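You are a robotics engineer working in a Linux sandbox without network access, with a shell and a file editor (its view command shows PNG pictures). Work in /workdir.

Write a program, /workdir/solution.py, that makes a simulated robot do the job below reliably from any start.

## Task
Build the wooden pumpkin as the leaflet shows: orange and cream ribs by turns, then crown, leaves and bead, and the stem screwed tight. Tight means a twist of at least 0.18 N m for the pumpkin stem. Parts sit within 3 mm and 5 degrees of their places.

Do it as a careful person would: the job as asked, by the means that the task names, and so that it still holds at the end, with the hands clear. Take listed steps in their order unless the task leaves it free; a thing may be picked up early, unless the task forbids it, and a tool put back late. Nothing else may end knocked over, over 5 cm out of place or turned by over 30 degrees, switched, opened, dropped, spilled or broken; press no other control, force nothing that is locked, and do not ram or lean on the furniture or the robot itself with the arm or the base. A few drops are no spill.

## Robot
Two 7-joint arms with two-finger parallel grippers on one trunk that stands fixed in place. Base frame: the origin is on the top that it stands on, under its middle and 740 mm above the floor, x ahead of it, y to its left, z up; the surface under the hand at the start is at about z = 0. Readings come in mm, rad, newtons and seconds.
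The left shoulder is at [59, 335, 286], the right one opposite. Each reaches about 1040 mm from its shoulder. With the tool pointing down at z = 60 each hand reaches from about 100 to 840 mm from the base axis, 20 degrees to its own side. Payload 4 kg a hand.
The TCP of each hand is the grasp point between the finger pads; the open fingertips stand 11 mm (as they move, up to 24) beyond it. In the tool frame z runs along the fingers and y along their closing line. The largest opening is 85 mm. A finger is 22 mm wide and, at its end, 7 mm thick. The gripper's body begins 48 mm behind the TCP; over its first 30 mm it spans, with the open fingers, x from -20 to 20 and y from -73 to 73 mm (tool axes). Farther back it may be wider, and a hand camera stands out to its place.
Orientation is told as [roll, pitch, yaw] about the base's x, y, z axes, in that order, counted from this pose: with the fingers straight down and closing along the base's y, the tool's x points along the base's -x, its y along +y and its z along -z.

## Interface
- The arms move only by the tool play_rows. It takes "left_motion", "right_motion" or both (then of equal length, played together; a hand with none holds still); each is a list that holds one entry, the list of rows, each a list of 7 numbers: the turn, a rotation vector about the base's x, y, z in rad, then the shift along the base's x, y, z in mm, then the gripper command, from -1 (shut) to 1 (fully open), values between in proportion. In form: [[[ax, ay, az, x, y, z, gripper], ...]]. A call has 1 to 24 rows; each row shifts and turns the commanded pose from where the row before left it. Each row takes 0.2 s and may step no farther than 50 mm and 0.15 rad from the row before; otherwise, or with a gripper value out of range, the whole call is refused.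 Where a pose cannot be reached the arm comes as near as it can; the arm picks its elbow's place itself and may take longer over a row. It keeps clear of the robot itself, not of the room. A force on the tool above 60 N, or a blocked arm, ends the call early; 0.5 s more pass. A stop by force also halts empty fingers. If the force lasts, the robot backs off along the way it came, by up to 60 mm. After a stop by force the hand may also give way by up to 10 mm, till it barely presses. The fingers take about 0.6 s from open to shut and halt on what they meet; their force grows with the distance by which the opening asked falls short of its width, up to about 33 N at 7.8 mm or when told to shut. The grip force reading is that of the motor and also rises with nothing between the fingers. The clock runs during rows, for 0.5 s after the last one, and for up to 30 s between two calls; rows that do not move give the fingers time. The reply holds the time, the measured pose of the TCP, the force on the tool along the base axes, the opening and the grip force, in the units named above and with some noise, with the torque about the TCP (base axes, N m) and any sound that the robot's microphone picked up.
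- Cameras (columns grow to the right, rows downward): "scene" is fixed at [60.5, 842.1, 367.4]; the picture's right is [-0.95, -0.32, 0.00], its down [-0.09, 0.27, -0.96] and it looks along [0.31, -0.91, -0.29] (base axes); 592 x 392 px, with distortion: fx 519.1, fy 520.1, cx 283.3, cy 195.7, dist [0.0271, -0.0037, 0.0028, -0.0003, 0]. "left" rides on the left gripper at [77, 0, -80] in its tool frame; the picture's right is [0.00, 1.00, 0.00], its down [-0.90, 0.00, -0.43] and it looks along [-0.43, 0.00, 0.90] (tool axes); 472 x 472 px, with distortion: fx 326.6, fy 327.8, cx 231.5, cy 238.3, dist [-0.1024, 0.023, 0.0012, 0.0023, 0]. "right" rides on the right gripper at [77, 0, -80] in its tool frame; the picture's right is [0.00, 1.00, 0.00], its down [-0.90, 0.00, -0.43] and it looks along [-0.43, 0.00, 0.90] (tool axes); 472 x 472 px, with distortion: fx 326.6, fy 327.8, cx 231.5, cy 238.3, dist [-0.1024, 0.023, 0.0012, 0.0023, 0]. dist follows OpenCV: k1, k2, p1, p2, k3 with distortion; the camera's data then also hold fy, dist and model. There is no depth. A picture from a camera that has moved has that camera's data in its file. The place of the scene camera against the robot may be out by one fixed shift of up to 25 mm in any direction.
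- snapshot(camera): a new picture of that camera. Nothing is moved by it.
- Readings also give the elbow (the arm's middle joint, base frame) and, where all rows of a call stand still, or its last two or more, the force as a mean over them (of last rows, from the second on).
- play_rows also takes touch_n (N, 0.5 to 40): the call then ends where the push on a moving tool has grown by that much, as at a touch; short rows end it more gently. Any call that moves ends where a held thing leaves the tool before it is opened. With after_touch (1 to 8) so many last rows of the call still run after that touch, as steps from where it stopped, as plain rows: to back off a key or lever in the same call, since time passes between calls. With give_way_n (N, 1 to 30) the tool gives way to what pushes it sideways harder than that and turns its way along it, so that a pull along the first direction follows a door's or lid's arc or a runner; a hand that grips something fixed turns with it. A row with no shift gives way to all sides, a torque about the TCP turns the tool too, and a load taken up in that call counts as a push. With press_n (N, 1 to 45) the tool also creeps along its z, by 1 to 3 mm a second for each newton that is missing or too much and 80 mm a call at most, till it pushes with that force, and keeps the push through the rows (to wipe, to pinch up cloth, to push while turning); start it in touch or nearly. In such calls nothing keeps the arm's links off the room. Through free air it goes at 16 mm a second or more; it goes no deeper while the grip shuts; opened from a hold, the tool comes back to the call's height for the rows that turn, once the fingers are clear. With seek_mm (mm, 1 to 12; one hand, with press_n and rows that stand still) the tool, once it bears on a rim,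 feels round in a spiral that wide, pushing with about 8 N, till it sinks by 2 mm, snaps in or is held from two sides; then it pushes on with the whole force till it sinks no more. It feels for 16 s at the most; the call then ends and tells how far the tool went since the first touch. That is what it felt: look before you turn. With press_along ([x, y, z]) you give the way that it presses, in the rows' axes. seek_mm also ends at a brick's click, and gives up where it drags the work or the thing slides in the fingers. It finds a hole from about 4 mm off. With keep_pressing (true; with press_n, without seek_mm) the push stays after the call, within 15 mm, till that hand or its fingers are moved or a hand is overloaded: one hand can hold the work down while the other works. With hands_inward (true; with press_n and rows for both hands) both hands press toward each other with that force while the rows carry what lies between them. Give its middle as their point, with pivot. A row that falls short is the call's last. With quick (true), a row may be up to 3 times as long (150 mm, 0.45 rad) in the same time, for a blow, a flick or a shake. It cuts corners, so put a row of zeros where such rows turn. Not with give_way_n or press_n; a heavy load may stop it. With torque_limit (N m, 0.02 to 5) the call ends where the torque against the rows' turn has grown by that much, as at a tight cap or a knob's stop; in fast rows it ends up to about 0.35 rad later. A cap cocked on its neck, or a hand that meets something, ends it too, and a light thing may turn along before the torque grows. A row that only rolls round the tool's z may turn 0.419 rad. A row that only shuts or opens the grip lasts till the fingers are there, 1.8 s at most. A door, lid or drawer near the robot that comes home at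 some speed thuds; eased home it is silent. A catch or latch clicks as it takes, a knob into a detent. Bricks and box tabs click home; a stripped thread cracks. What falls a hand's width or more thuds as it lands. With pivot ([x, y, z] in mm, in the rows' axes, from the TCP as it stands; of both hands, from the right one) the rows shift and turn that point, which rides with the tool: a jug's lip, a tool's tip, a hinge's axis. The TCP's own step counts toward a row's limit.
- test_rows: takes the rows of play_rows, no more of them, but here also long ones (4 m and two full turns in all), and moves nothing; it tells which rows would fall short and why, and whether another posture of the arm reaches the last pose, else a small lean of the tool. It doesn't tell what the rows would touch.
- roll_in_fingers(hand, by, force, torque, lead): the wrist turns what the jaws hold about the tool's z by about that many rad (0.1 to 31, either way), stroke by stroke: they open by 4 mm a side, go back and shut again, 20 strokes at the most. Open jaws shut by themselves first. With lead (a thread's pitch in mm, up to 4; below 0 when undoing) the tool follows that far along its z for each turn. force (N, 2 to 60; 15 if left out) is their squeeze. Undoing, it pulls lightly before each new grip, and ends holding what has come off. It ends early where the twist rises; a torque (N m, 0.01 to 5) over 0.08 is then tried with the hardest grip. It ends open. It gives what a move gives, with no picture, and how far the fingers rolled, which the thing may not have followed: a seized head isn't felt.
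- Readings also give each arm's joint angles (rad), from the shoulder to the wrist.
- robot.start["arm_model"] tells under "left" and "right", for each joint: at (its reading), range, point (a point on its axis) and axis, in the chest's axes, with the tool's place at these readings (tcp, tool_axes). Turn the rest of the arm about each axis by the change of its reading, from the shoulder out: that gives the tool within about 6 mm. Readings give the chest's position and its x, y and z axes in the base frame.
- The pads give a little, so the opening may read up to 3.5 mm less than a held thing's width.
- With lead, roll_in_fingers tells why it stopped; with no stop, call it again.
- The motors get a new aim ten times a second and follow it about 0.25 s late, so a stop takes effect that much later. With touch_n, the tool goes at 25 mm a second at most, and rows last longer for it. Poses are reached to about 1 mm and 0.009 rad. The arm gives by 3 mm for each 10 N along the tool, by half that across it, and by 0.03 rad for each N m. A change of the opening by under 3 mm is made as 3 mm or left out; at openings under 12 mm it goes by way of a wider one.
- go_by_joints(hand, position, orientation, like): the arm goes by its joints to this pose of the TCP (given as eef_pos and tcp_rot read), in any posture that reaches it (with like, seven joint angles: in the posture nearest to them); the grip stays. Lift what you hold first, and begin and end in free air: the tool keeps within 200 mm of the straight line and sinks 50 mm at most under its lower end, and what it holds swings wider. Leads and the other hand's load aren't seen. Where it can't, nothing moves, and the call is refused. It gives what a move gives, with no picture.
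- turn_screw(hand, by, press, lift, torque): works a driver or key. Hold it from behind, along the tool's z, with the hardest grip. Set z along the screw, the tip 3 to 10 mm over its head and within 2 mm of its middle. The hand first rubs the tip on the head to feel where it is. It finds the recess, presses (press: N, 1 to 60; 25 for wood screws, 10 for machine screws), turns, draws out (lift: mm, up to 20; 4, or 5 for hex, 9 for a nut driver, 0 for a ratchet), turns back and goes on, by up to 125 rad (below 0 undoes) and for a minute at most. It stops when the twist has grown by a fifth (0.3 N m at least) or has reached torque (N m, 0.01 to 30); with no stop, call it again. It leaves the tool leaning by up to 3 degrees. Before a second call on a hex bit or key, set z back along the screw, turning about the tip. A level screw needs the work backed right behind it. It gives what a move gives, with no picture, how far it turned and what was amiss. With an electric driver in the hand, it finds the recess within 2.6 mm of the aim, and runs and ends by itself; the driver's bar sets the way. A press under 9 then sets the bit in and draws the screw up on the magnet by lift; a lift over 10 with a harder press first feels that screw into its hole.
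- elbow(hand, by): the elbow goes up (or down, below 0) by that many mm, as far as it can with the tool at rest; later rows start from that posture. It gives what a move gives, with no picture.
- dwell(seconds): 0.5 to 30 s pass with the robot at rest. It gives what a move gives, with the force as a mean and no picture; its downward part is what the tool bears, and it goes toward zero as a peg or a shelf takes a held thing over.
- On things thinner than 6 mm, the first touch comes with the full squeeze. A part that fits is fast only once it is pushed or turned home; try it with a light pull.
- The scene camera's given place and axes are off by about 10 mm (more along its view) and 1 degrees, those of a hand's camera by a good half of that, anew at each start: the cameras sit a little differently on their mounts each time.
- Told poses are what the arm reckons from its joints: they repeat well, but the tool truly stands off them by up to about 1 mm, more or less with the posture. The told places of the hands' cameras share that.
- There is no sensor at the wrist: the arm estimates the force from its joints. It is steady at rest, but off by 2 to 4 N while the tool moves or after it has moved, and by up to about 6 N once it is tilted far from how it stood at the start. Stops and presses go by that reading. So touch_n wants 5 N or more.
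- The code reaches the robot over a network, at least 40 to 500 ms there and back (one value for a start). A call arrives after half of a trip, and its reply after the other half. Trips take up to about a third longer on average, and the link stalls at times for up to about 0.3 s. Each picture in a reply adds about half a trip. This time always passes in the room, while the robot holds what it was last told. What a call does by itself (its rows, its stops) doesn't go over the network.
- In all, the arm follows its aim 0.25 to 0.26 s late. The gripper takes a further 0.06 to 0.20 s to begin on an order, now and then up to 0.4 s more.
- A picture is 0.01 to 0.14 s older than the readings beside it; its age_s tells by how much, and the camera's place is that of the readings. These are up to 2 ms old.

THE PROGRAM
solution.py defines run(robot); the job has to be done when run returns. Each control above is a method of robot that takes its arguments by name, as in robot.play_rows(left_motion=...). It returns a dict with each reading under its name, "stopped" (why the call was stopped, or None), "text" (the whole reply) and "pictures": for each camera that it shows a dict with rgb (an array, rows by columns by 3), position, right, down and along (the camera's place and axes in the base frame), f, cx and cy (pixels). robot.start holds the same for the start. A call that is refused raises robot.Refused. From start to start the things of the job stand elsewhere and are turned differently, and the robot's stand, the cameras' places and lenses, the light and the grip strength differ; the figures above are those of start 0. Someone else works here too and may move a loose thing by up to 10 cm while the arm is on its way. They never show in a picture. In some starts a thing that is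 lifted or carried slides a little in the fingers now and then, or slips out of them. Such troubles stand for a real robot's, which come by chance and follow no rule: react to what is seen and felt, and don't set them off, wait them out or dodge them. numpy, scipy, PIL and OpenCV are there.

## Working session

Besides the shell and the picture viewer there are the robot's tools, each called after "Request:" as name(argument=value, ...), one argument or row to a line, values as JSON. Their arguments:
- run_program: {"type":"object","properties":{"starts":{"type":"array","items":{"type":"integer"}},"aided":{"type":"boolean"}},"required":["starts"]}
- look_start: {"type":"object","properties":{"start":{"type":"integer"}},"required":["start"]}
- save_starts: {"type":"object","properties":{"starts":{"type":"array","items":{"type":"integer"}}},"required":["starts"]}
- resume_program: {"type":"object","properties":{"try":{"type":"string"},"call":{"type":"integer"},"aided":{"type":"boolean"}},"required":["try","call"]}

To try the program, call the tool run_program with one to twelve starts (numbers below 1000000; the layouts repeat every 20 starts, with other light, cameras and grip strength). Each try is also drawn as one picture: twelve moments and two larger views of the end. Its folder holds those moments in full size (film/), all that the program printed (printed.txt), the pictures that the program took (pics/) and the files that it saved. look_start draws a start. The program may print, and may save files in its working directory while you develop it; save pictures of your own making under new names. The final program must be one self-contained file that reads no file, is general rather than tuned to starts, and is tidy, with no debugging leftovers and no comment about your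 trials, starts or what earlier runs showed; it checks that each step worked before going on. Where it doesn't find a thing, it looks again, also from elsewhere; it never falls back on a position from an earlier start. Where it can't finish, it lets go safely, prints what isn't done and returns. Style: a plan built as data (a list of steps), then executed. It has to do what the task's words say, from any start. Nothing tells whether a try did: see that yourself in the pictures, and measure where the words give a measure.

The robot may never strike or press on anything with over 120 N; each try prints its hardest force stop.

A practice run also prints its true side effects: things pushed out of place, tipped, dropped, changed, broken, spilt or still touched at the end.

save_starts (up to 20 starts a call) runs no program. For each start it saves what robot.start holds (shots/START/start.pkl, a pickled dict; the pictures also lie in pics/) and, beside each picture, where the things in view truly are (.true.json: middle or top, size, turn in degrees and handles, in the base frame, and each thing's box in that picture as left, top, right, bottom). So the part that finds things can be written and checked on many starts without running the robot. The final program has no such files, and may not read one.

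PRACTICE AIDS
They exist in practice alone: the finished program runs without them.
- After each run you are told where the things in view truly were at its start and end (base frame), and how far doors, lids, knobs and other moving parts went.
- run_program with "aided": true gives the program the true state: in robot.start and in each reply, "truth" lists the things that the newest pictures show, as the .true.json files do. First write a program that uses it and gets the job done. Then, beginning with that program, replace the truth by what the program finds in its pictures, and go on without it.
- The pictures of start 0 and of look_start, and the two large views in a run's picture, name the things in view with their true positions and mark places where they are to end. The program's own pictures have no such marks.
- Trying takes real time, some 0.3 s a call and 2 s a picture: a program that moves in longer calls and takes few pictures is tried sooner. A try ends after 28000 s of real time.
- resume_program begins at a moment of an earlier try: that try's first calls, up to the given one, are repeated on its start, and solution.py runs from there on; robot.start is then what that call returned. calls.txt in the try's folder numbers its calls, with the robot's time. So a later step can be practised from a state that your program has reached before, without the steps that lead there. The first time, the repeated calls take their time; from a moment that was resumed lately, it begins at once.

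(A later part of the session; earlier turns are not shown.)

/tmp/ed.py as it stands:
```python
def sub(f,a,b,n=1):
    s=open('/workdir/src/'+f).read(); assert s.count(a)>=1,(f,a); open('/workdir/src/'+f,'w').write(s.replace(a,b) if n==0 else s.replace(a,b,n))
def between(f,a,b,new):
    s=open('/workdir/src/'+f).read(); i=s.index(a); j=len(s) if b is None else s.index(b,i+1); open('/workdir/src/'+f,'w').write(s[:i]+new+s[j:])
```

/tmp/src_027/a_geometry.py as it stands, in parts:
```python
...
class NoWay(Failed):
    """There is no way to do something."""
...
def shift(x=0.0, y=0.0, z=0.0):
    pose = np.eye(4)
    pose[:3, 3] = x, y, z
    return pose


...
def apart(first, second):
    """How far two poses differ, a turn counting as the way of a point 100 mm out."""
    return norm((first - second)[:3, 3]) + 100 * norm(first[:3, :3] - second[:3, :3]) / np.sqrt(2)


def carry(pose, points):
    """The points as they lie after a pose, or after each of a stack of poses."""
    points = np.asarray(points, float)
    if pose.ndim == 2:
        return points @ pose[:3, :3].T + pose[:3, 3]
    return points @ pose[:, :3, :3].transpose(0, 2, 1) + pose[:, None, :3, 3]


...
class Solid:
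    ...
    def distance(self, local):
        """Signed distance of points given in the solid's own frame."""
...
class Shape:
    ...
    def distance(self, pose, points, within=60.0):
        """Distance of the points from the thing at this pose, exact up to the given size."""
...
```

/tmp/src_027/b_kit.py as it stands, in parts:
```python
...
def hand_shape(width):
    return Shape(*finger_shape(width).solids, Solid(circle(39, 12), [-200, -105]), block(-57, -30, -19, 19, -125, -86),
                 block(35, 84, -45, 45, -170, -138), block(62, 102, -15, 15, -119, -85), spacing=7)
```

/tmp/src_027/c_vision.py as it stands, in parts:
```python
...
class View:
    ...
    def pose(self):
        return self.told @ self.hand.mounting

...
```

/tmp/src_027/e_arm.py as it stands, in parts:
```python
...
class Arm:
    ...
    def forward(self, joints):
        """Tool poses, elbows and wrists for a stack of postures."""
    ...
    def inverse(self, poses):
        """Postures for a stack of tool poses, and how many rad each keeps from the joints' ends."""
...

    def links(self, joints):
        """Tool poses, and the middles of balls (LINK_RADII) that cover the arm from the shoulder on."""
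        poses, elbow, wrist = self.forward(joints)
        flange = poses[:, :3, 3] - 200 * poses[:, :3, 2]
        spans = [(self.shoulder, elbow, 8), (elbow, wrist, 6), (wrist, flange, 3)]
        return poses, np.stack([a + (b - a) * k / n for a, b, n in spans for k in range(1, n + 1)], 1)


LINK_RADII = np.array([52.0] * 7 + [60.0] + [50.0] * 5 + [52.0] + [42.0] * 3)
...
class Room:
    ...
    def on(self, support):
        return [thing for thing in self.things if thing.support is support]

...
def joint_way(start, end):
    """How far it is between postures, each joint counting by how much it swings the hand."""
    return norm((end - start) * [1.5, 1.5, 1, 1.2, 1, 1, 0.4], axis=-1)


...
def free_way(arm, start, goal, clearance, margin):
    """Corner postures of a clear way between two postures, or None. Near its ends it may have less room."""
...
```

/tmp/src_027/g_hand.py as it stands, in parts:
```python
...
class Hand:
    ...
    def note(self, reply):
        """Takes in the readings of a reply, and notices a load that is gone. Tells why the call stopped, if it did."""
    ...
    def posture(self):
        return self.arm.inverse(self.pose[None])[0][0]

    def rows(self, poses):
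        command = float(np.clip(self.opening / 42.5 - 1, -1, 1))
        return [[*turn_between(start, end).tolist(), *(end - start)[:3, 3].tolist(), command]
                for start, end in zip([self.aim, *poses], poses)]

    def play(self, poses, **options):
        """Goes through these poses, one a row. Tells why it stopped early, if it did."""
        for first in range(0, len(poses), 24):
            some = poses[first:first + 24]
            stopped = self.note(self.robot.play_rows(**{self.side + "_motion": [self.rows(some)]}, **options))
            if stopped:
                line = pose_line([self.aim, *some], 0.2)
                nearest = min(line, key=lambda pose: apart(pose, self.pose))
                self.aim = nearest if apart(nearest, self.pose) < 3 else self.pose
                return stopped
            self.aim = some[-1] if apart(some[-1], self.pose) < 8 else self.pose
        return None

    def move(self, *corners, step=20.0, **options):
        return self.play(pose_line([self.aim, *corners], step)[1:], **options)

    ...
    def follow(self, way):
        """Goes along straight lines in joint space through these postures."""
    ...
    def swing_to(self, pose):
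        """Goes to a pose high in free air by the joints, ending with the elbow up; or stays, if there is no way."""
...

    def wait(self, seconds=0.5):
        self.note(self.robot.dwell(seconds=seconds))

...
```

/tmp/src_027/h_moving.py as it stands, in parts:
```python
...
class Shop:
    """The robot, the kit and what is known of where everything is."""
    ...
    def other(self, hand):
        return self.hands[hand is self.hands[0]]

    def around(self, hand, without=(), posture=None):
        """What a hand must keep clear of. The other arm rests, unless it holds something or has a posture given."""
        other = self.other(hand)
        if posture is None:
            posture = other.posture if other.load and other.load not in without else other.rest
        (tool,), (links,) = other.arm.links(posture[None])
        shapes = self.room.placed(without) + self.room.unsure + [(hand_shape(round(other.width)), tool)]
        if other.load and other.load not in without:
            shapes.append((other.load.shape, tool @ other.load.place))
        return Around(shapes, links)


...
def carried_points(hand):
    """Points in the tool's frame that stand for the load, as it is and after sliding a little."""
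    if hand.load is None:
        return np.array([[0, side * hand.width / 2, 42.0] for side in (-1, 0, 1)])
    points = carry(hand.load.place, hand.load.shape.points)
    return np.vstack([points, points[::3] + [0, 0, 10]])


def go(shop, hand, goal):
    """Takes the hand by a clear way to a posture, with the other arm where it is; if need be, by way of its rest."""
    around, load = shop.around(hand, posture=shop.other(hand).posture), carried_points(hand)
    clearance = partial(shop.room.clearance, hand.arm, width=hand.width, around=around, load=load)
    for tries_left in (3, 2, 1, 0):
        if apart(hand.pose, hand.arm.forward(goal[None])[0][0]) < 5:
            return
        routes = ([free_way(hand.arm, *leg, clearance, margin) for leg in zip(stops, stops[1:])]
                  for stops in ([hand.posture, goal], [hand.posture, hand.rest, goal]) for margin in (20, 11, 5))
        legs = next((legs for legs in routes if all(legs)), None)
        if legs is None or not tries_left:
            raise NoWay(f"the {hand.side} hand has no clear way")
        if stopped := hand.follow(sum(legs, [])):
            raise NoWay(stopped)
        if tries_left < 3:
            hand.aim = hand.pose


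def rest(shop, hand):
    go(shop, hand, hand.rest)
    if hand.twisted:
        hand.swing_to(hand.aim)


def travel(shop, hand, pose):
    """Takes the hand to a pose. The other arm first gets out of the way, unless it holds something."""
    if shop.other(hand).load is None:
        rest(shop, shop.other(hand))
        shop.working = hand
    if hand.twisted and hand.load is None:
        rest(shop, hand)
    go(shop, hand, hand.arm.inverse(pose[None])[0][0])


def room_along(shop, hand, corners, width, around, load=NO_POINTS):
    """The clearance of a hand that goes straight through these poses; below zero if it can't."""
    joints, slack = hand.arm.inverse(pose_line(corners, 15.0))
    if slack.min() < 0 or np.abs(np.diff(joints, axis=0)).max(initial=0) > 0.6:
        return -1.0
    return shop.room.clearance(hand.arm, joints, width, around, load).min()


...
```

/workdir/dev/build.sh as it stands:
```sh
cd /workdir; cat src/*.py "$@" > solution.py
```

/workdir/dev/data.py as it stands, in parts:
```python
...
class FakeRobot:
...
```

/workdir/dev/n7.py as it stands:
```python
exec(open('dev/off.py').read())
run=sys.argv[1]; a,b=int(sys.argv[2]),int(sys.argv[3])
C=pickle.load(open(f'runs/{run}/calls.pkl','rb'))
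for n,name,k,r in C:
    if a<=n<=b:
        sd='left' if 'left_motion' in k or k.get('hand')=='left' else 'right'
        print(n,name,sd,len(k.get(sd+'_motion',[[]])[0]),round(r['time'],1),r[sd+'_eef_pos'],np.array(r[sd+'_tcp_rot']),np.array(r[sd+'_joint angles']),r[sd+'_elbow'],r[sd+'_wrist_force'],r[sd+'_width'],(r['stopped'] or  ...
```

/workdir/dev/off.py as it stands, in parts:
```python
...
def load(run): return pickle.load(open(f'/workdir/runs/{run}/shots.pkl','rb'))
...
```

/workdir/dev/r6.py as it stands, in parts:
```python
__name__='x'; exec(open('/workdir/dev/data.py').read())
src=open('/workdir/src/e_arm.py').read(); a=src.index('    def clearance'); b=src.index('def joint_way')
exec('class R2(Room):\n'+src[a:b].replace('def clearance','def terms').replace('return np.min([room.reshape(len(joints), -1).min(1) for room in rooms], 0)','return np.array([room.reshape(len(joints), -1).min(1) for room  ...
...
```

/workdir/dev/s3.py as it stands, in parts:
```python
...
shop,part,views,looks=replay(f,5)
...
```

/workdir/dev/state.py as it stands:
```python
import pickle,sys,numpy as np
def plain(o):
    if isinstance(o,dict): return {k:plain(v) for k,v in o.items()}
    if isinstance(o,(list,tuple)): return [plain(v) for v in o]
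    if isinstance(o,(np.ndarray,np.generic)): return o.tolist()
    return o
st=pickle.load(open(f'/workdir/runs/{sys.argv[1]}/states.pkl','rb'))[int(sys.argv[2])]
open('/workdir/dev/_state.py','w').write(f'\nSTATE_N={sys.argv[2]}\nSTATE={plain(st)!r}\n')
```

View /workdir/runs/027_start239/film.png

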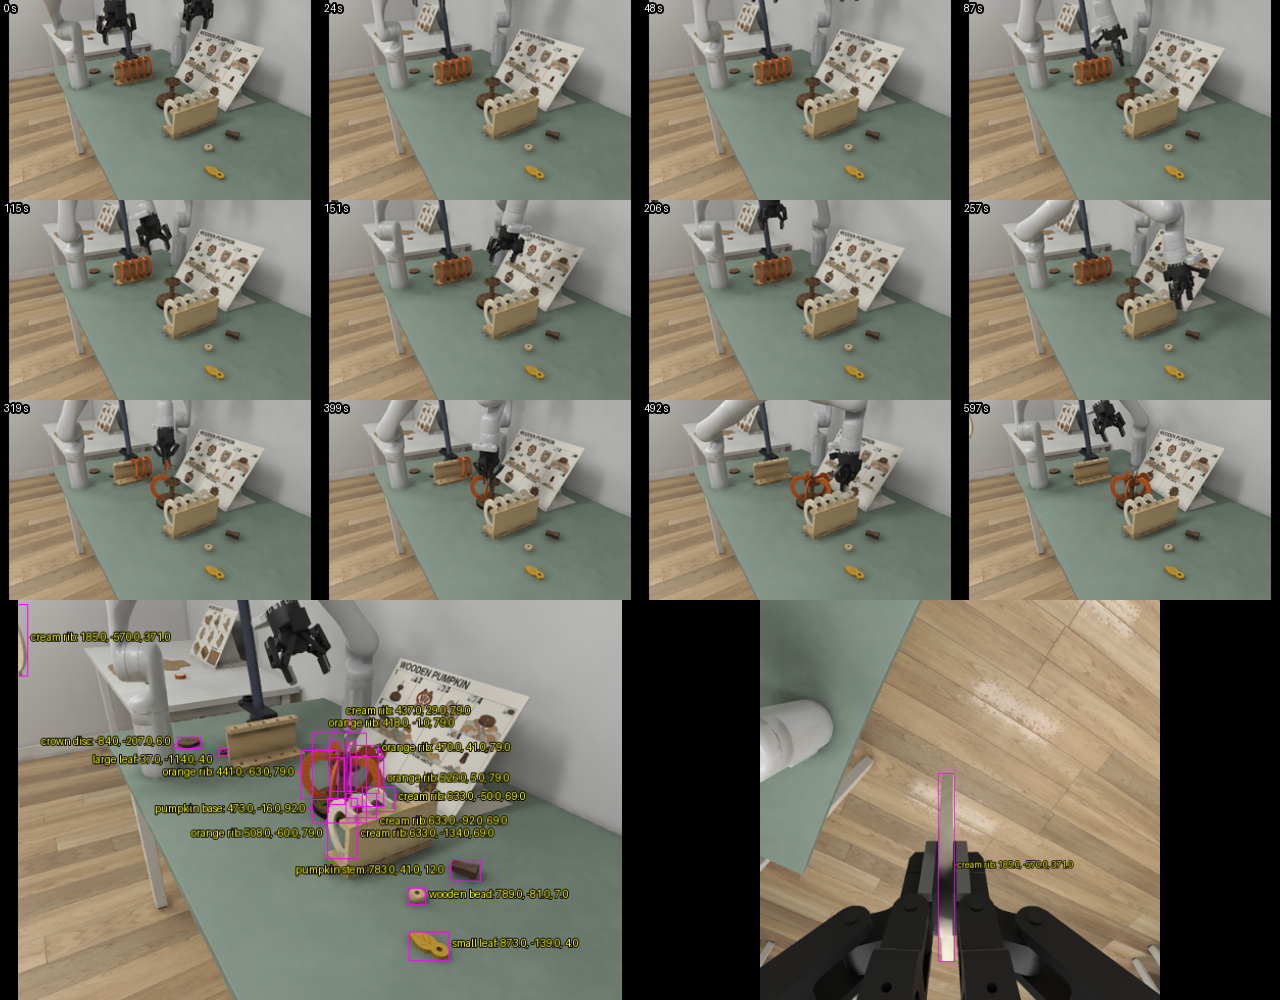

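```bash
cd /workdir; export OMP_NUM_THREADS=1; python dev/n7.py 027_start239 280 316 | cut -c1-230; cat dev/t6.py | head -20; grep -n "def terms" -A14 dev/*.py | head -30
```

```text
281 play_rows right 5 541.1 [475.9, -106.8, 181.0] [-0.    0.    1.61] [ 0.8   0.53  0.47  1.63 -0.27  1.05 -1.78] [213.0, -180.1, 648.0] [1.7, 0.4, 1.4] 6.0 
282 play_rows right 7 543.2 [475.4, -86.0, 157.5] [-0.    0.    1.61] [ 0.82  0.58  0.46  1.63 -0.29  1.   -1.8 ] [222.0, -164.0, 637.0] [1.5, -2.4, 1.3] 6.0 
283 dwell right 0 544.4 [475.6, -86.3, 158.0] [-0.    0.    1.61] [ 0.82  0.58  0.46  1.63 -0.29  1.   -1.8 ] [222.0, -164.0, 637.0] [1.5, -2.2, 1.2] 6.0 
285 play_rows right 3 546.4 [475.4, -86.9, 148.9] [-0.    0.    1.61] [ 0.82  0.59  0.45  1.64 -0.29  0.98 -1.79] [225.0, -162.1, 634.2] [1.3, -1.6, 0.6] 6.0 
286 play_rows right 1 547.3 [475.4, -86.8, 149.4] [-0.    0.    1.61] [ 0.82  0.59  0.45  1.64 -0.29  0.98 -1.79] [224.9, -162.0, 635.0] [1.2, -1.5, 0.7] 6.0 
287 play_rows right 1 548.2 [475.0, -85.0, 149.4] [-0.    0.    1.61] [ 0.82  0.59  0.45  1.64 -0.29  0.98 -1.8 ] [225.0, -161.1, 633.9] [2.0, -1.4, 1.1] 6.0 
288 play_rows right 1 549.0 [475.6, -86.8, 149.2] [-0.    0.    1.61] [ 0.82  0.59  0.45  1.64 -0.3   0.98 -1.79] [225.0, -161.9, 634.0] [1.9, -1.9, 0.5] 6.0 
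289 play_rows right 8 550.6 [476.0, -86.7, 147.1] [-0.    0.    1.61] [ 0.82  0.59  0.45  1.64 -0.3   0.98 -1.79] [225.9, -160.9, 633.1] [1.3, -2.2, 1.1] 6.0 stopped in row 5 (right hand): the force on the tool changed by as much 
290 play_rows right 8 552.9 [476.3, -106.9, 182.4] [-0.   -0.    1.61] [ 0.8   0.53  0.47  1.62 -0.27  1.05 -1.78] [213.0, -180.9, 648.0] [2.0, -2.1, 0.7] 6.0 
291 play_rows left 20 558.3 [384.2, -110.5, 231.0] [ 0.42 -0.68 -0.5 ] [ 1.2   0.58 -0.21  1.64  1.03  1.14  1.55] [147.9, 117.9, 638.1] [-0.7, 2.0, -0.2] 85.2 
292 dwell right 0 559.5 [476.3, -106.9, 182.2] [-0.    0.    1.61] [ 0.8   0.53  0.47  1.62 -0.27  1.05 -1.78] [213.0, -180.9, 648.0] [2.1, -2.4, 0.6] 6.0 
294 dwell right 0 560.9 [476.3, -106.9, 182.2] [-0.    0.    1.61] [ 0.8   0.53  0.47  1.62 -0.27  1.05 -1.78] [213.0, -180.9, 648.0] [2.1, -2.2, 0.6] 6.0 
295 play_rows left 16 563.2 [360.6, -61.2, 278.4] [ 0.17 -0.57 -0.05] [ 1.1   0.43 -0.25  1.59  0.74  1.24  1.52] [144.1, 176.1, 668.2] [-0.6, 2.4, 1.0] 85.2 
296 play_rows left 14 567.6 [363.2, -45.9, 287.8] [ 0.14 -0.55  0.04] [ 2.    0.65  1.29  1.61 -0.12  1.07  2.24] [-39.2, 89.0, 615.9] [0.0, 0.9, 0.6] 85.2 
297 play_rows left 13 569.0 [363.4, -45.7, 287.7] [ 0.14 -0.55  0.04] [ 2.    0.65  1.29  1.61 -0.12  1.07  2.24] [-39.2, 89.0, 615.9] [-0.1, 0.6, 1.0] 85.2 
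298 play_rows left 14 570.5 [363.4, -45.7, 287.7] [ 0.14 -0.55  0.04] [ 2.    0.65  1.29  1.61 -0.12  1.07  2.24] [-39.2, 89.0, 615.9] [0.1, 0.9, 1.0] 85.2 
299 play_rows left 14 571.7 [363.4, -45.7, 287.7] [ 0.14 -0.55  0.04] [ 2.    0.65  1.29  1.61 -0.12  1.07  2.24] [-39.2, 89.0, 615.9] [0.3, 0.6, 0.7] 85.2 
300 play_rows left 14 573.0 [363.4, -45.7, 287.7] [ 0.14 -0.55  0.04] [ 2.    0.65  1.29  1.61 -0.12  1.07  2.24] [-39.2, 89.0, 615.9] [0.1, 0.9, 1.0] 85.2 
301 play_rows left 11 574.4 [363.4, -45.7, 287.7] [ 0.14 -0.55  0.04] [ 2.    0.65  1.29  1.61 -0.12  1.07  2.24] [-39.2, 89.0, 615.9] [0.1, 0.7, 0.7] 85.2 
302 play_rows left 11 575.6 [363.4, -45.7, 287.7] [ 0.14 -0.55  0.04] [ 2.    0.65  1.29  1.61 -0.12  1.07  2.24] [-39.2, 89.0, 615.9] [0.1, 0.8, 0.9] 85.2 
303 play_rows left 12 576.9 [363.9, -44.6, 288.8] [ 0.14 -0.55  0.04] [ 2.    0.65  1.29  1.61 -0.12  1.07  2.24] [-38.0, 89.0, 617.0] [-0.4, 0.5, 0.3] 85.2 
304 play_rows left 13 578.3 [364.0, -44.9, 289.8] [ 0.14 -0.55  0.04] [ 2.    0.65  1.29  1.61 -0.12  1.08  2.24] [-37.9, 89.9, 617.0] [-1.2, 1.5, 0.0] 85.2 
305 play_rows left 13 579.5 [364.0, -44.9, 289.7] [ 0.14 -0.55  0.04] [ 2.    0.65  1.29  1.61 -0.12  1.08  2.24] [-37.9, 89.9, 617.0] [-1.2, 1.6, 0.1] 85.2 
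306 play_rows left 15 580.8 [364.0, -44.9, 289.8] [ 0.14 -0.55  0.04] [ 2.    0.65  1.29  1.61 -0.12  1.08  2.24] [-37.9, 89.9, 617.0] [-1.2, 1.5, 0.1] 85.2 
307 play_rows left 11 582.2 [364.0, -44.9, 289.8] [ 0.14 -0.55  0.04] [ 2.    0.65  1.29  1.61 -0.12  1.08  2.24] [-37.9, 89.9, 617.0] [-1.3, 1.6, 0.1] 85.2 
308 play_rows left 11 583.4 [364.0, -44.9, 289.7] [ 0.14 -0.55  0.04] [ 2.    0.65  1.29  1.61 -0.12  1.08  2.24] [-37.9, 89.9, 617.0] [-1.4, 1.5, 0.0] 85.2 
309 play_rows left 10 584.7 [364.0, -44.9, 289.8] [ 0.14 -0.55  0.04] [ 2.    0.65  1.29  1.61 -0.12  1.08  2.24] [-37.9, 89.9, 617.0] [-1.2, 1.6, 0.1] 85.2 
310 play_rows left 11 586.1 [364.0, -44.9, 289.7] [ 0.14 -0.55  0.04] [ 2.    0.65  1.29  1.61 -0.12  1.08  2.24] [-37.9, 89.9, 617.0] [-1.3, 1.4, 0.1] 85.2 
311 play_rows left 11 587.3 [364.0, -44.9, 289.8] [ 0.14 -0.55  0.04] [ 2.    0.65  1.29  1.61 -0.12  1.08  2.24] [-37.9, 89.9, 617.0] [-1.3, 1.6, 0.2] 85.2 
312 play_rows left 11 588.5 [364.0, -44.9, 289.7] [ 0.14 -0.55  0.04] [ 2.    0.65  1.29  1.61 -0.12  1.08  2.24] [-37.9, 89.9, 617.0] [-1.3, 1.9, 0.1] 85.2 
313 play_rows left 11 589.9 [364.0, -44.8, 289.8] [ 0.14 -0.55  0.04] [ 2.    0.65  1.29  1.61 -0.12  1.08  2.24] [-37.9, 89.9, 617.0] [-1.1, 1.7, 0.1] 85.2 
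314 play_rows left 13 591.2 [364.0, -44.9, 289.7] [ 0.14 -0.55  0.04] [ 2.    0.65  1.29  1.61 -0.12  1.08  2.24] [-37.9, 89.9, 617.0] [-1.1, 1.7, 0.1] 85.2 
315 play_rows left 10 592.5 [364.0, -44.9, 289.8] [ 0.14 -0.55  0.04] [ 2.    0.65  1.29  1.61 -0.12  1.08  2.24] [-37.9, 89.9, 617.0] [-1.4, 1.7, 0.1] 85.2 
316 play_rows right 19 597.2 [194.0, -564.7, 429.7] [-0.   -0.   -2.62] [-0.52 -0.13  0.45  1.57  0.06  1.69  1.49] [13.1, -309.9, 704.0] [0.7, -0.1, 0.1] 6.0 
exec(open('/workdir/dev/data.py').read())
shop,S=state_of('026_start217',185); C={c[0]:c for c in pickle.load(open('runs/026_start217/calls.pkl','rb'))}
for h in shop.hands: h.note(C[205][3]); h.aim=h.pose
hand,other=shop.hands; t=hand.load; print(t.middle, hand.pose[:3,1], other.width, other.load)
def face_on(cameras):
    facing = np.abs(cameras[:, :3, 2] @ hand.pose[:3, 1]); return np.where(facing > 0.72, 8 - 8 * facing, np.inf)
print(viewpoints(shop,other,t.middle,230,face_on,()))
for dist in (230,270,310):
  cameras, poses = VIEW_TURNS @ other.camera, VIEW_TURNS.copy()
  eyes = t.middle - dist * cameras[:, :3, :3] @ unit(np.array([0, -0.15, 1])); poses[:, :3, 3] = eyes - cameras[:, :3, 3]
  costs, joints = effort(other, poses); costs+=face_on(cameras)
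  for k in np.argsort(costs)[:np.isfinite(costs).sum()]:
    print(dist,k,VIEW_LEANS[k],costs[k].round(1),poses[k,:3,3],shop.room.clearance(other.arm,joints[k:k+1],other.width,shop.around(other),carried_points(other)))
dev/q4.py:4:exec('class R2(Room):\n'+src[a:b].replace('def clearance','def terms').replace('return np.min([room.reshape(len(joints), -1).min(1) for room in rooms], 0)','return np.array([room.reshape(len(joints), -1).min(1) for room in rooms])'))
dev/q4.py-5-NAMES='floor hand-thing hand-trunk hand-ownarm link-thing link-trunk stray hand-other link-other'.split()
dev/q4.py-6-def emptied(s):
dev/q4.py-7-    shop=mock_shop(s)
dev/q4.py-8-    for n,t in shop.things.items():
dev/q4.py-9-        if 'rib' in n: t.put(None)
dev/q4.py-10-    return shop
dev/q4.py-11-for s,name in [(5,'small leaf'),(10,'small leaf'),(17,'bead'),(18,'bead'),(6,'bead'),(19,'large leaf')]:
dev/q4.py-12-    shop=emptied(s); t=shop.things[name]; print(s,name,t.middle)
dev/q4.py-13-    for side in (0,12,24):
dev/q4.py-14-      out=[]
dev/q4.py-15-      for hand in shop.hands:
dev/q4.py-16-        G=[]
dev/q4.py-17-        if name=='bead': holds=[(0,radians(h),28) for h in range(0,360,12)]
dev/q4.py-18-        else:
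--
dev/r1.py:15:def terms(self, arm, joints, width, around):
dev/r1.py-16-        poses, links = arm.links(joints)
dev/r1.py-17-        hand = hand_shape(round(width)).points
dev/r1.py-18-        spare = np.interp(-hand[:, 2], [0, 45, 110], [0, 3, 8])
dev/r1.py-19-        points = carry(poses, hand)
dev/r1.py-20-        strayed = np.stack([carry(turn(z=lag), links[:, 7] - arm.shoulder) for lag in (-0.7, 0.7)], 1) + arm.shoulder
dev/r1.py-21-        rooms = [points[..., 2] + 8 - 2 * spare, self.distance(points, around.shapes, 40) - spare, self.distance(points, self.fixed, 40) - 6,
dev/r1.py-22-                 np.minimum(self.distance(links, around.shapes, 100), links[..., 2]) - LINK_RADII - 12,
dev/r1.py-23-                 self.distance(strayed, [], 100) - LINK_RADII[7]]
dev/r1.py-24-        return np.array([room.min() for room in rooms]).round(1), hand[rooms[1].argmin()].round(), rooms[3].argmin()
dev/r1.py-25-for hand in shop.hands:
dev/r1.py-26-    out=[]
dev/r1.py-27-    for k,g in enumerate(b.grasps):
dev/r1.py-28-        tool=b.pose@g.pose; e,j=effort(hand,tool[None])
```

```bash
cd /workdir; export OMP_NUM_THREADS=1; python dev/state.py 027_start239 300; cat > dev/x2.py <<'EOF'

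def build(shop):
    h = shop.hands[0]; R = shop.robot
    def show(tag, r=None):
        print(tag, R.last['time'], h.pose[:3, 3], np.array(h.joints), h.elbow, 'plan', h.arm.forward(h.posture[None])[1][0], R.last['text'][:330].replace('\n', ' / '))
    show('start')
    print(R.test_rows(left_motion=[h.rows([shift(0, 20, 20) @ h.aim])])['text'][:500])
    h.move(shift(0, 20, 20) @ h.aim); show('moved')
    h.note(R.elbow(hand='left', by=200)); show('elbow')
    h.note(R.elbow(hand='left', by=200)); show('elbow')
    try: rest(shop, h)
    except Failed as e: print(e)
    show('rest')
    print(h.arm.forward(np.array([h.joints]) * h.arm.signs), h.pose)
stand_clear = lambda shop: None
EOF
sh dev/build.sh dev/spy.py dev/_state.py dev/x2.py; grep -n "^300\|^ *300" runs/027_start239/calls.txt | cut -c1-200
```

```text
300:300 573.0 s play_rows
```

Request:
resume_program(
  try="027_start239",
  call=300,
  aided=true,
)

```text
start 239: the program ran to its end; ended at 582 s after 8 calls; force stops 0; side effects: pk cream3 is still touched; picture: runs/028_start239/film.png
truly, at the start (base frame, mm): pumpkin base middle [473.0, -16.0, 92.0], turned 165.0 degrees; orange rib middle [167.0, -134.0, 69.0], turned 0.0 degrees; orange rib middle [167.0, -92.0, 69.0], turned 0.0 degrees; orange rib middle [167.0, -50.0, 69.0], turned 0.0 degrees; orange rib middle [167.0, -8.0, 69.0], turned 0.0 degrees; orange rib middle [167.0, 34.0, 69.0], turned 0.0 degrees; cream rib middle [633.0, -134.0, 69.0], turned 180.0 degrees; cream rib middle [633.0, -92.0, 69.0], turned -180.0 degrees; cream rib middle [633.0, -50.0, 69.0], turned -180.0 degrees; cream rib middle [633.0, -8.0, 69.0], turned -180.0 degrees; cream rib middle [633.0, 34.0, 69.0], turned -180.0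 degrees; crown disc middle [-84.0, -207.0, 6.0], turned 64.0 degrees; large leaf middle [37.0, -114.0, 4.0], turned 91.0 degrees; small leaf middle [873.0, -139.0, 4.0], turned -162.0 degrees; wooden bead middle [789.0, -81.0, 7.0], turned 126.0 degrees; pumpkin stem middle [783.0, 41.0, 12.0], turned -65.0 degrees
truly, at the end (base frame, mm): pumpkin base middle [473.0, -16.0, 92.0], turned 165.0 degrees; orange rib middle [441.0, -63.0, 79.0], turned -123.0 degrees; orange rib middle [418.0, -1.0, 79.0], turned 165.0 degrees; orange rib middle [508.0, -60.0, 79.0], turned -51.0 degrees; orange rib middle [470.0, 41.0, 79.0], turned 93.0 degrees; orange rib middle [526.0, 5.0, 79.0], turned 21.0 degrees; cream rib middle [633.0, -134.0, 69.0], turned 180.0 degrees; cream rib middle [633.0, -92.0, 69.0], turned -180.0 degrees; cream rib middle [633.0, -50.0, 69.0], turned -180.0 degrees; cream rib middle [476.0, -95.0, 123.0], turned -88.0 degrees; cream rib middle [437.0, 29.0, 79.0], turned 129.0 degrees; crown disc middle [-84.0, -207.0, 6.0], turned 64.0 degrees; large leaf middle [37.0, -114.0, 4.0], turned 91.0 degrees; small leaf middle [873.0, -139.0, 4.0], turned -162.0 degrees; wooden bead middle [789.0, -81.0, 7.0], turned 126.0 degrees; pumpkin stem middle [783.0, 41.0, 12.0], turned -65.0 degrees
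 [-0.11, 0.25, 0.06] / left_width: 85.2 / left_gripper_force: 0.0 / left_joint angles: [1.998, 0.653, 1.288, 1.609, -0.122, 1.075, 2.243] / left_elbow: [-39.0, 89.0, 615.7] / left hand out of reach, approached
every row is in reach
moved 576.0 [363.6 -24.8 308.6] [ 2.04  0.59  1.33  1.63 -0.07  1.09  2.25] [-37.9 112.1 632.1] plan [106.84 200.38 683.58] time: 576.0 / left_eef_pos: [363.6, -24.8, 308.6] / left_tcp_rot: [0.141, -0.546, 0.045] / left_wrist_force: [0.4, 1.0, -0.1] / left_moment: [-0.07, -0.05, 0.12] / left_width: 85.2 / left_gripper_force: 0.0 / left_joint angles: [2.037, 0.588, 1.326, 1.634, -0.07, 1.089, 2.248] / left_elbow: [-37.9, 112.1, 632.1] / right_eef_pos: [476.1, -106.6, 1
elbow 577.6 [363.8 -25.2 308.4] [1.86 0.43 0.93 1.62 0.23 1.11 1.97] [ 16.1 155.  666.1] plan [107.   199.39 683.24] time: 577.6 / left_eef_pos: [363.8, -25.2, 308.4] / left_tcp_rot: [0.143, -0.548, 0.045] / left_wrist_force: [-0.3, 0.9, 1.0] / left_moment: [0.05, 0.1, 0.26] / left_width: 85.2 / left_gripper_force: 0.0 / left_joint angles: [1.859, 0.431, 0.932, 1.625, 0.227, 1.107, 1.967] / left_elbow: [16.1, 155.0, 666.1] / left hand out of reach, approached a
elbow 578.6 [363.8 -25.2 308.3] [1.86 0.43 0.93 1.62 0.23 1.11 1.97] [ 16.2 154.  666.1] plan [107.01 199.36 683.22] time: 578.6 / left_eef_pos: [363.8, -25.2, 308.3] / left_tcp_rot: [0.143, -0.548, 0.045] / left_wrist_force: [-0.3, 1.0, 0.8] / left_moment: [0.04, 0.1, 0.25] / left_width: 85.2 / left_gripper_force: 0.2 / left_joint angles: [1.859, 0.433, 0.932, 1.625, 0.225, 1.107, 1.969] / left_elbow: [16.2, 154.0, 666.1] / left hand out of reach, approached a
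the left hand has no clear way
rest 582.2 [371.7 -11.2 320.2] [1.82 0.41 0.93 1.6  0.21 1.16 1.99] [ 25.  161.9 670.2] plan [109.95 208.49 685.75] time: 582.2 / left_eef_pos: [371.7, -11.2, 320.2] / left_tcp_rot: [0.136, -0.522, 0.093] / left_wrist_force: [-0.8, 1.0, 0.6] / left_moment: [0.03, 0.1, -0.02] / left_width: 85.2 / left_gripper_force: 0.0 / left_joint angles: [1.822, 0.407, 0.934, 1.599, 0.213, 1.155, 1.988] / left_elbow: [25.0, 161.9, 670.2] / left hand out of reach, approached 
(array([[[ -0.86,  -0.16,   0.48, 369.87],
        [ -0.08,   0.98,   0.18,  -1.06],
        [ -0.5 ,   0.12,  -0.86, 324.48],
        [  0.  ,   0.  ,   0.  ,   1.  ]]]), array([[ 18.59, 168.53, 672.37]]), array([[221.51, -57.05, 590.27]])) [[ -0.86  -0.16   0.48 371.7 ]
 [ -0.08   0.98   0.18 -11.2 ]
 [ -0.5    0.12  -0.86 320.2 ]
 [  0.     0.     0.     1.  ]]
```

```bash
cd /workdir; export OMP_NUM_THREADS=1; cat > dev/u1.py <<'EOF'
# rows that fell short: how near were the real arms to each other and to the trunk
exec(open('/workdir/dev/data.py').read())
def gaps(shop,r,side):
    H={h.side:h for h in shop.hands}; h=H[side]; o=shop.other(h); out=[]
    (P,),(L,)=h.arm.links(np.array([r[h.side+'_joint angles']])*h.arm.signs); (Q,),(M,)=o.arm.links(np.array([r[o.side+'_joint angles']])*o.arm.signs)
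    d=norm(L[:,None]-M,axis=-1)-LINK_RADII-LINK_RADII[:,None]; i,j=np.unravel_index(d.argmin(),d.shape)
    hp=carry(P,hand_shape(round(r[h.side+'_width'])).points); op=carry(Q,hand_shape(round(r[o.side+'_width'])).points)
    w=shop.room.wall; shop.room.wall=None
    t=shop.room.distance(L[3:],shop.room.fixed,200)-LINK_RADII[3:]
    return dict(ll=round(d.min()),ij=(int(i),int(j)),hl=round((norm(hp[:,None]-M,axis=-1)-LINK_RADII).min()),lh=round((norm(op[:,None]-L,axis=-1)-LINK_RADII).min()),hh=round(norm(hp[::3,None]-op[::3],axis=-1).min()),
        lt=round(t.min()),k=int(t.argmin()+3),ht=round(shop.room.distance(hp,shop.room.fixed,200).min()),own=round((norm(hp[:,None]-L[:6],axis=-1)-52).min()),sl=round(float(np.minimum(np.array(r[h.side+'_joint angles'])*h.arm.signs-h.arm.low,h.arm.high-np.array(r[h.side+'_joint angles'])*h.arm.signs).min()),2))
if __name__=='__main__':
  for run in sorted(d.split('/')[-1] for a in sys.argv[1:] for d in glob.glob(f'/workdir/runs/{a}*')):
    S=load(run); d=dict(S[0]['read']); d['pictures']={s['cam']:s['pic'] for s in S[:3]}; shop=Shop(FakeRobot(d)); last=d; del S
    C=pickle.load(open(f'/workdir/runs/{run}/calls.pkl','rb')); n_short=0; lows=[]; prev=-9
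    for n,name,k,r in C:
        if name=='play_rows' and not r.get('stopped') and 'press_n' not in k:
            side='left' if 'left_motion' in k else 'right'; rows=np.array(k[side+'_motion'][0])
            miss=norm(np.array(last[side+'_eef_pos'])+rows[:,3:6].sum(0)-r[side+'_eef_pos'])
            g=gaps(shop,r,side)
            if miss>12:
                if n-prev>2: print(run,n,side,len(rows),'miss',round(miss),g,np.round(r[side+'_joint angles'],2))
                prev=n
            else: lows.append([g[x] for x in ('ll','hl','lh','hh','lt','ht','own')])
        last=r
    print(run,'reached with least',np.min(lows,0))
EOF
timeout 550 python dev/u1.py 027 026 | sed "s/'//g" | cut -c1-220
```

```text
026_start200 reached with least [48 34 62  2 21 29 47]
026_start202 reached with least [33 79 97  8  7 37 55]
026_start206 45 left 10 miss 58 {ll: 524, ij: (11, 13), hl: 498, lh: 525, hh: 472, lt: 108, k: 3, ht: 309, own: 179, sl: -0.01} [-0.6   0.06 -0.48  1.02  0.    2.05  0.55]
026_start206 48 left 10 miss 56 {ll: 528, ij: (11, 13), hl: 498, lh: 528, hh: 474, lt: 108, k: 3, ht: 310, own: 180, sl: -0.01} [-0.8   0.06 -0.7   1.02  0.02  2.05  0.56]
026_start206 51 left 10 miss 54 {ll: 527, ij: (11, 13), hl: 497, lh: 527, hh: 478, lt: 108, k: 3, ht: 307, own: 180, sl: -0.01} [-0.8   0.05 -0.68  1.01  0.02  2.06  0.6 ]
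026_start206 54 left 11 miss 56 {ll: 528, ij: (11, 13), hl: 497, lh: 527, hh: 480, lt: 108, k: 3, ht: 306, own: 179, sl: -0.01} [-0.81  0.04 -0.68  1.01  0.02  2.05  0.64]
026_start206 57 left 11 miss 56 {ll: 527, ij: (11, 13), hl: 496, lh: 527, hh: 483, lt: 108, k: 3, ht: 304, own: 176, sl: -0.01} [-0.82  0.04 -0.67  1.02  0.01  2.05  0.67]
026_start206 63 left 11 miss 57 {ll: 516, ij: (7, 10), hl: 485, lh: 522, hh: 488, lt: 108, k: 3, ht: 290, own: 166, sl: -0.0} [-0.85 -0.04 -0.6   1.04 -0.05  2.04  0.9 ]
026_start206 72 left 10 miss 57 {ll: 511, ij: (7, 9), hl: 482, lh: 522, hh: 488, lt: 108, k: 3, ht: 281, own: 159, sl: 0.0} [-0.7  -0.07 -0.42  1.07 -0.05  2.04  1.03]
026_start206 reached with least [260 243 267 205  95 200 148]
026_start207 reached with least [26 11 11 13 40 38 55]
026_start213 reached with least [63 25 35 10 48 23 84]
026_start217 reached with least [36 39 46  7 24 13 17]
027_start220 reached with least [ 71 105 142  32   5  48  91]
027_start224 reached with least [29 35 83  8 24 15 54]
027_start225 reached with least [64 44 55 54 49 11 59]
027_start226 reached with least [ 58  59  22  16  25  -1 117]
027_start229 reached with least [71 43 65 75 61 28 52]
027_start230 reached with least [  5  48  36  16   8  19 106]
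027_start231 reached with least [ 81  57 133  30  40  21  99]
027_start232 reached with least [50 42 59 21 52 36 76]
027_start233 reached with least [100  57  61   4  61  39  26]
027_start237 reached with least [56 42 49 18 56 10 80]
027_start238 reached with least [68 55 56 25 25 16 88]
027_start239 295 left 16 miss 339 {ll: 11, ij: (13, 6), hl: 67, lh: 147, hh: 32, lt: 95, k: 3, ht: 200, own: 268, sl: 0.8} [ 1.1   0.44 -0.25  1.59  0.74  1.24  1.52]
027_start239 reached with least [ 14  59  48  19  47  33 132]
```

```bash
cd /workdir; export OMP_NUM_THREADS=1; cat > /tmp/e1.py <<'EOF'
exec(open('/workdir/dev/ed.py').read())
sub('e_arm.py','''    def links(self, joints):
        """Tool poses, and the middles of balls (LINK_RADII) that cover the arm from the shoulder on."""
        poses, elbow, wrist = self.forward(joints)
''','''    def links(self, joints, true_elbow=None):
        """Tool poses, and the middles of balls (LINK_RADII) that cover the arm from the shoulder on."""
        poses, elbow, wrist = self.forward(joints)
        elbow = elbow if true_elbow is None else true_elbow[None]
''')
sub('h_moving.py','''        (tool,), (links,) = other.arm.links(posture[None])
''','''        there = joint_way(posture, other.posture) < 0.05
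        (tool,), (links,) = other.arm.links(posture[None], other.elbow if there else None)
''')
sub('g_hand.py','''            self.aim = some[-1] if apart(some[-1], self.pose) < 8 else self.pose
        return None
''','''            short = apart(some[-1], self.pose)
            self.aim = some[-1] if short < 8 else self.pose
            if short > 20:
                break
        return None
''')
sub('g_hand.py','''    def wait(self''','''    def raise_elbow(self):
        self.note(self.robot.elbow(hand=self.side, by=200))
        self.aim = self.pose

    def wait(self''')
between('h_moving.py','def go(','def room_along(','''def go(shop, hand, goal):
    """Takes the hand by a clear way to a posture, with the other arm where it is; if need be, by way of its rest."""
    around, load = shop.around(hand, posture=shop.other(hand).posture), carried_points(hand)
    clearance = partial(shop.room.clearance, hand.arm, width=hand.width, around=around, load=load)
    for tries in range(5):
        if apart(hand.pose, hand.arm.forward(goal[None])[0][0]) < 5:
            return
        if tries > 1:
            hand.raise_elbow()
        routes = ([free_way(hand.arm, *leg, clearance, margin) for leg in zip(stops, stops[1:])]
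                  for stops in ([hand.posture, goal], [hand.posture, hand.rest, goal]) for margin in (20, 11, 5))
        legs = next((legs for legs in routes if all(legs)), None)
        if legs is None or tries == 4:
            raise NoWay(f"the {hand.side} hand has no clear way")
        if stopped := hand.follow(sum(legs, [])):
            raise NoWay(stopped)


def rest(shop, hand):
    go(shop, hand, hand.rest)
    if hand.twisted:
        hand.swing_to(hand.aim)


def travel(shop, hand, pose):
    """Takes the hand to a pose. The other arm first gets out of the way, unless it holds something."""
    other = shop.other(hand)
    if other.load is None:
        try:
            rest(shop, other)
        except NoWay:
            go(shop, hand, hand.rest)
            rest(shop, other)
        shop.working = hand
    if hand.twisted and hand.load is None:
        rest(shop, hand)
    go(shop, hand, hand.arm.inverse(pose[None])[0][0])


''')
EOF
python /tmp/e1.py; sed -n '/call 233/,/checkpoint.*orange rib 5/p' runs/027_start233/log.txt | cut -c1-200; echo; grep -B12 -A12 "cream rib 2 is not" runs/027_start237/log.txt | cut -c1-200
```

```text
MISHAP Lost('the orange rib 5 is not where it was') call 233
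checkpoint 233 mishap t 478.6
   search part orange rib 5 at [365.85 514.42   0.  ] False call 236
      score 0.52 [467.33 461.25  47.63] 0
   search part orange rib 5 at [467.33 461.25  47.63] True call 239
      score 0.64 [494.48 456.17   2.69] 1
   search part orange rib 5 at [494.48 456.17   2.69] True call 243
      score 0.76 [496.15 456.82   2.26] 2
   guess orange rib 5 0.77 [494.31 456.94   3.  ] 158
   anyhow orange rib 5 [(0.86, 290), (0.87, 292), (0.86, 282), (0.86, 291), (0.86, 291), (0.86, 263)] True TRUE [ 0.31  1.09 -1.21] tilt 90 (mine 90.0) yaw 157.0 (mine 157.3)
orange rib 5 left cost 4.61 to [ 630. -168.    3.] call 246 t 504.8 cpu 84
   measure orange rib 5 0.93 150 [-0.07 -0.   -0.24] [-0.    0.   -0.92]
   gripped True 21.9 21 [ 0.2 -1.4  1.1]
   hold orange rib 5 0.98 102 [-0.58 -1.29  0.15] [ 1.79 11.86  8.94] width 21.9 TRUE [0.94 0.5  0.74] tilt 90 (mine 90.7) yaw 89.0 (mine 89.4)
   measure orange rib 5 0.83 131 [-1.62  0.    1.4 ] [ 0.    0.   -3.53]
checkpoint 264 orange rib 5 t 540.8

cream rib 2 left cost 0.23 to base call 322 t 687.4 cpu 84
   measure cream rack 0.88 778 [-0.25 -0.11  0.12] [-1.55  0.33  1.19]
   gripped True 6.1 6 [2.5 1.  1.9]
   measure base 0.86 712 [ 0.22 -0.29 -0.32] [-0.54 -4.97 -2.85]
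   hold cream rib 2 1.0 45 [ 0.46 -0.27 -0.81] [-0.28  0.   -1.47] width 6.1 TRUE [-1.61  0.56  1.52] tilt 0 (mine 0.2) yaw 92.0 (mine 91.7)
   hold cream rib 2 0.98 44 [-0.   -0.26  0.  ] [-0.25  0.   -1.66] width 6.1 TRUE [-1.15  0.54  0.71] tilt 0 (mine 0.2) yaw 92.0 (mine 91.7)
   measure base 0.77 337 [-0.11  0.04  1.06] [-4.7   0.53 -0.17]
   hold cream rib 2 0.98 45 [ 0.65 -0.09 -0.89] [-0.85  0.   -0.76] width 6.1 TRUE [-1.17  0.21  2.12] tilt 0 (mine 0.2) yaw 91.0 (mine 91.2)
   hold cream rib 2 0.96 44 [-0.   -0.06  0.  ] [-0.79  0.   -1.58] width 6.1 TRUE [-0.52  0.17  1.23] tilt 0 (mine 0.2) yaw 91.0 (mine 91.3)
      sink to -5 [-0.15 -0.56 -0.05  0.12 -0.26  0.02] [-0.7  1.4  2.5] True
   measure base 0.82 727 [ 0.07  0.24 -0.19] [1.71 1.16 0.02]
   sits cream rib 2 1.0 78 [ 1.13 -0.02  3.53] [ 0.29 44.85 -4.25] TRUE [-0.45 -0.13 -1.2 ] tilt 0 (mine 0.1) yaw 91.0 (mine 91.4)
MISHAP Lost('the cream rib 2 is not where it was') call 347
checkpoint 347 mishap t 723.8
   measure base 0.77 938 [ 0.02  0.6  -0.67] [ 4.6  -0.66  1.66]
   sits cream rib 2 0.99 105 [0.79 0.15 1.22] [ 3.22 -8.39 -4.7 ] TRUE [-0.5  -0.33 -0.79] tilt 0 (mine 0.2) yaw 91.0 (mine 91.5)
cream rib 3 left cost 0.35 to base call 352 t 731.8 cpu 86
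   measure cream rack 0.89 693 [-0.01 -0.25 -0.02] [-0.2   0.5   0.36]
   gripped True 6.1 6 [-0.6  1.9  0.8]
   measure base 0.88 755 [-0.03 -0.01 -0.05] [-2.04  0.25  0.81]
   hold cream rib 3 0.95 36 [-2.44  0.09  0.5 ] [ 0.43 -0.   -0.1 ] width 6.1 TRUE [-1.13 -0.27  3.23] tilt 3 (mine 0.4) yaw -52.0 (mine -52.3)
   hold cream rib 3 0.8 32 [-0.    0.11  0.  ] [ 0.77  0.   -0.21] width 6.1 TRUE [-3.57 -0.27  3.73] tilt 3 (mine 0.4) yaw -52.0 (mine -52.3)
   measure base 0.79 360 [ 0.16 -0.65  0.66] [ 1.98 -0.19  1.14]
   hold cream rib 3 0.95 36 [-2.74  0.15  0.89] [ 0.43 -0.   -0.09] width 6.1 TRUE [-0.66 -0.14  2.64] tilt 3 (mine 0.4) yaw -52.0 (mine -52.3)
   hold cream rib 3 0.9 36 [ 0.    0.13 -0.  ] [ 0.55 -0.   -0.08] width 6.1 TRUE [-3.4  -0.12  3.52] tilt 3 (mine 0.5) yaw -52.0 (mine -52.3)
```

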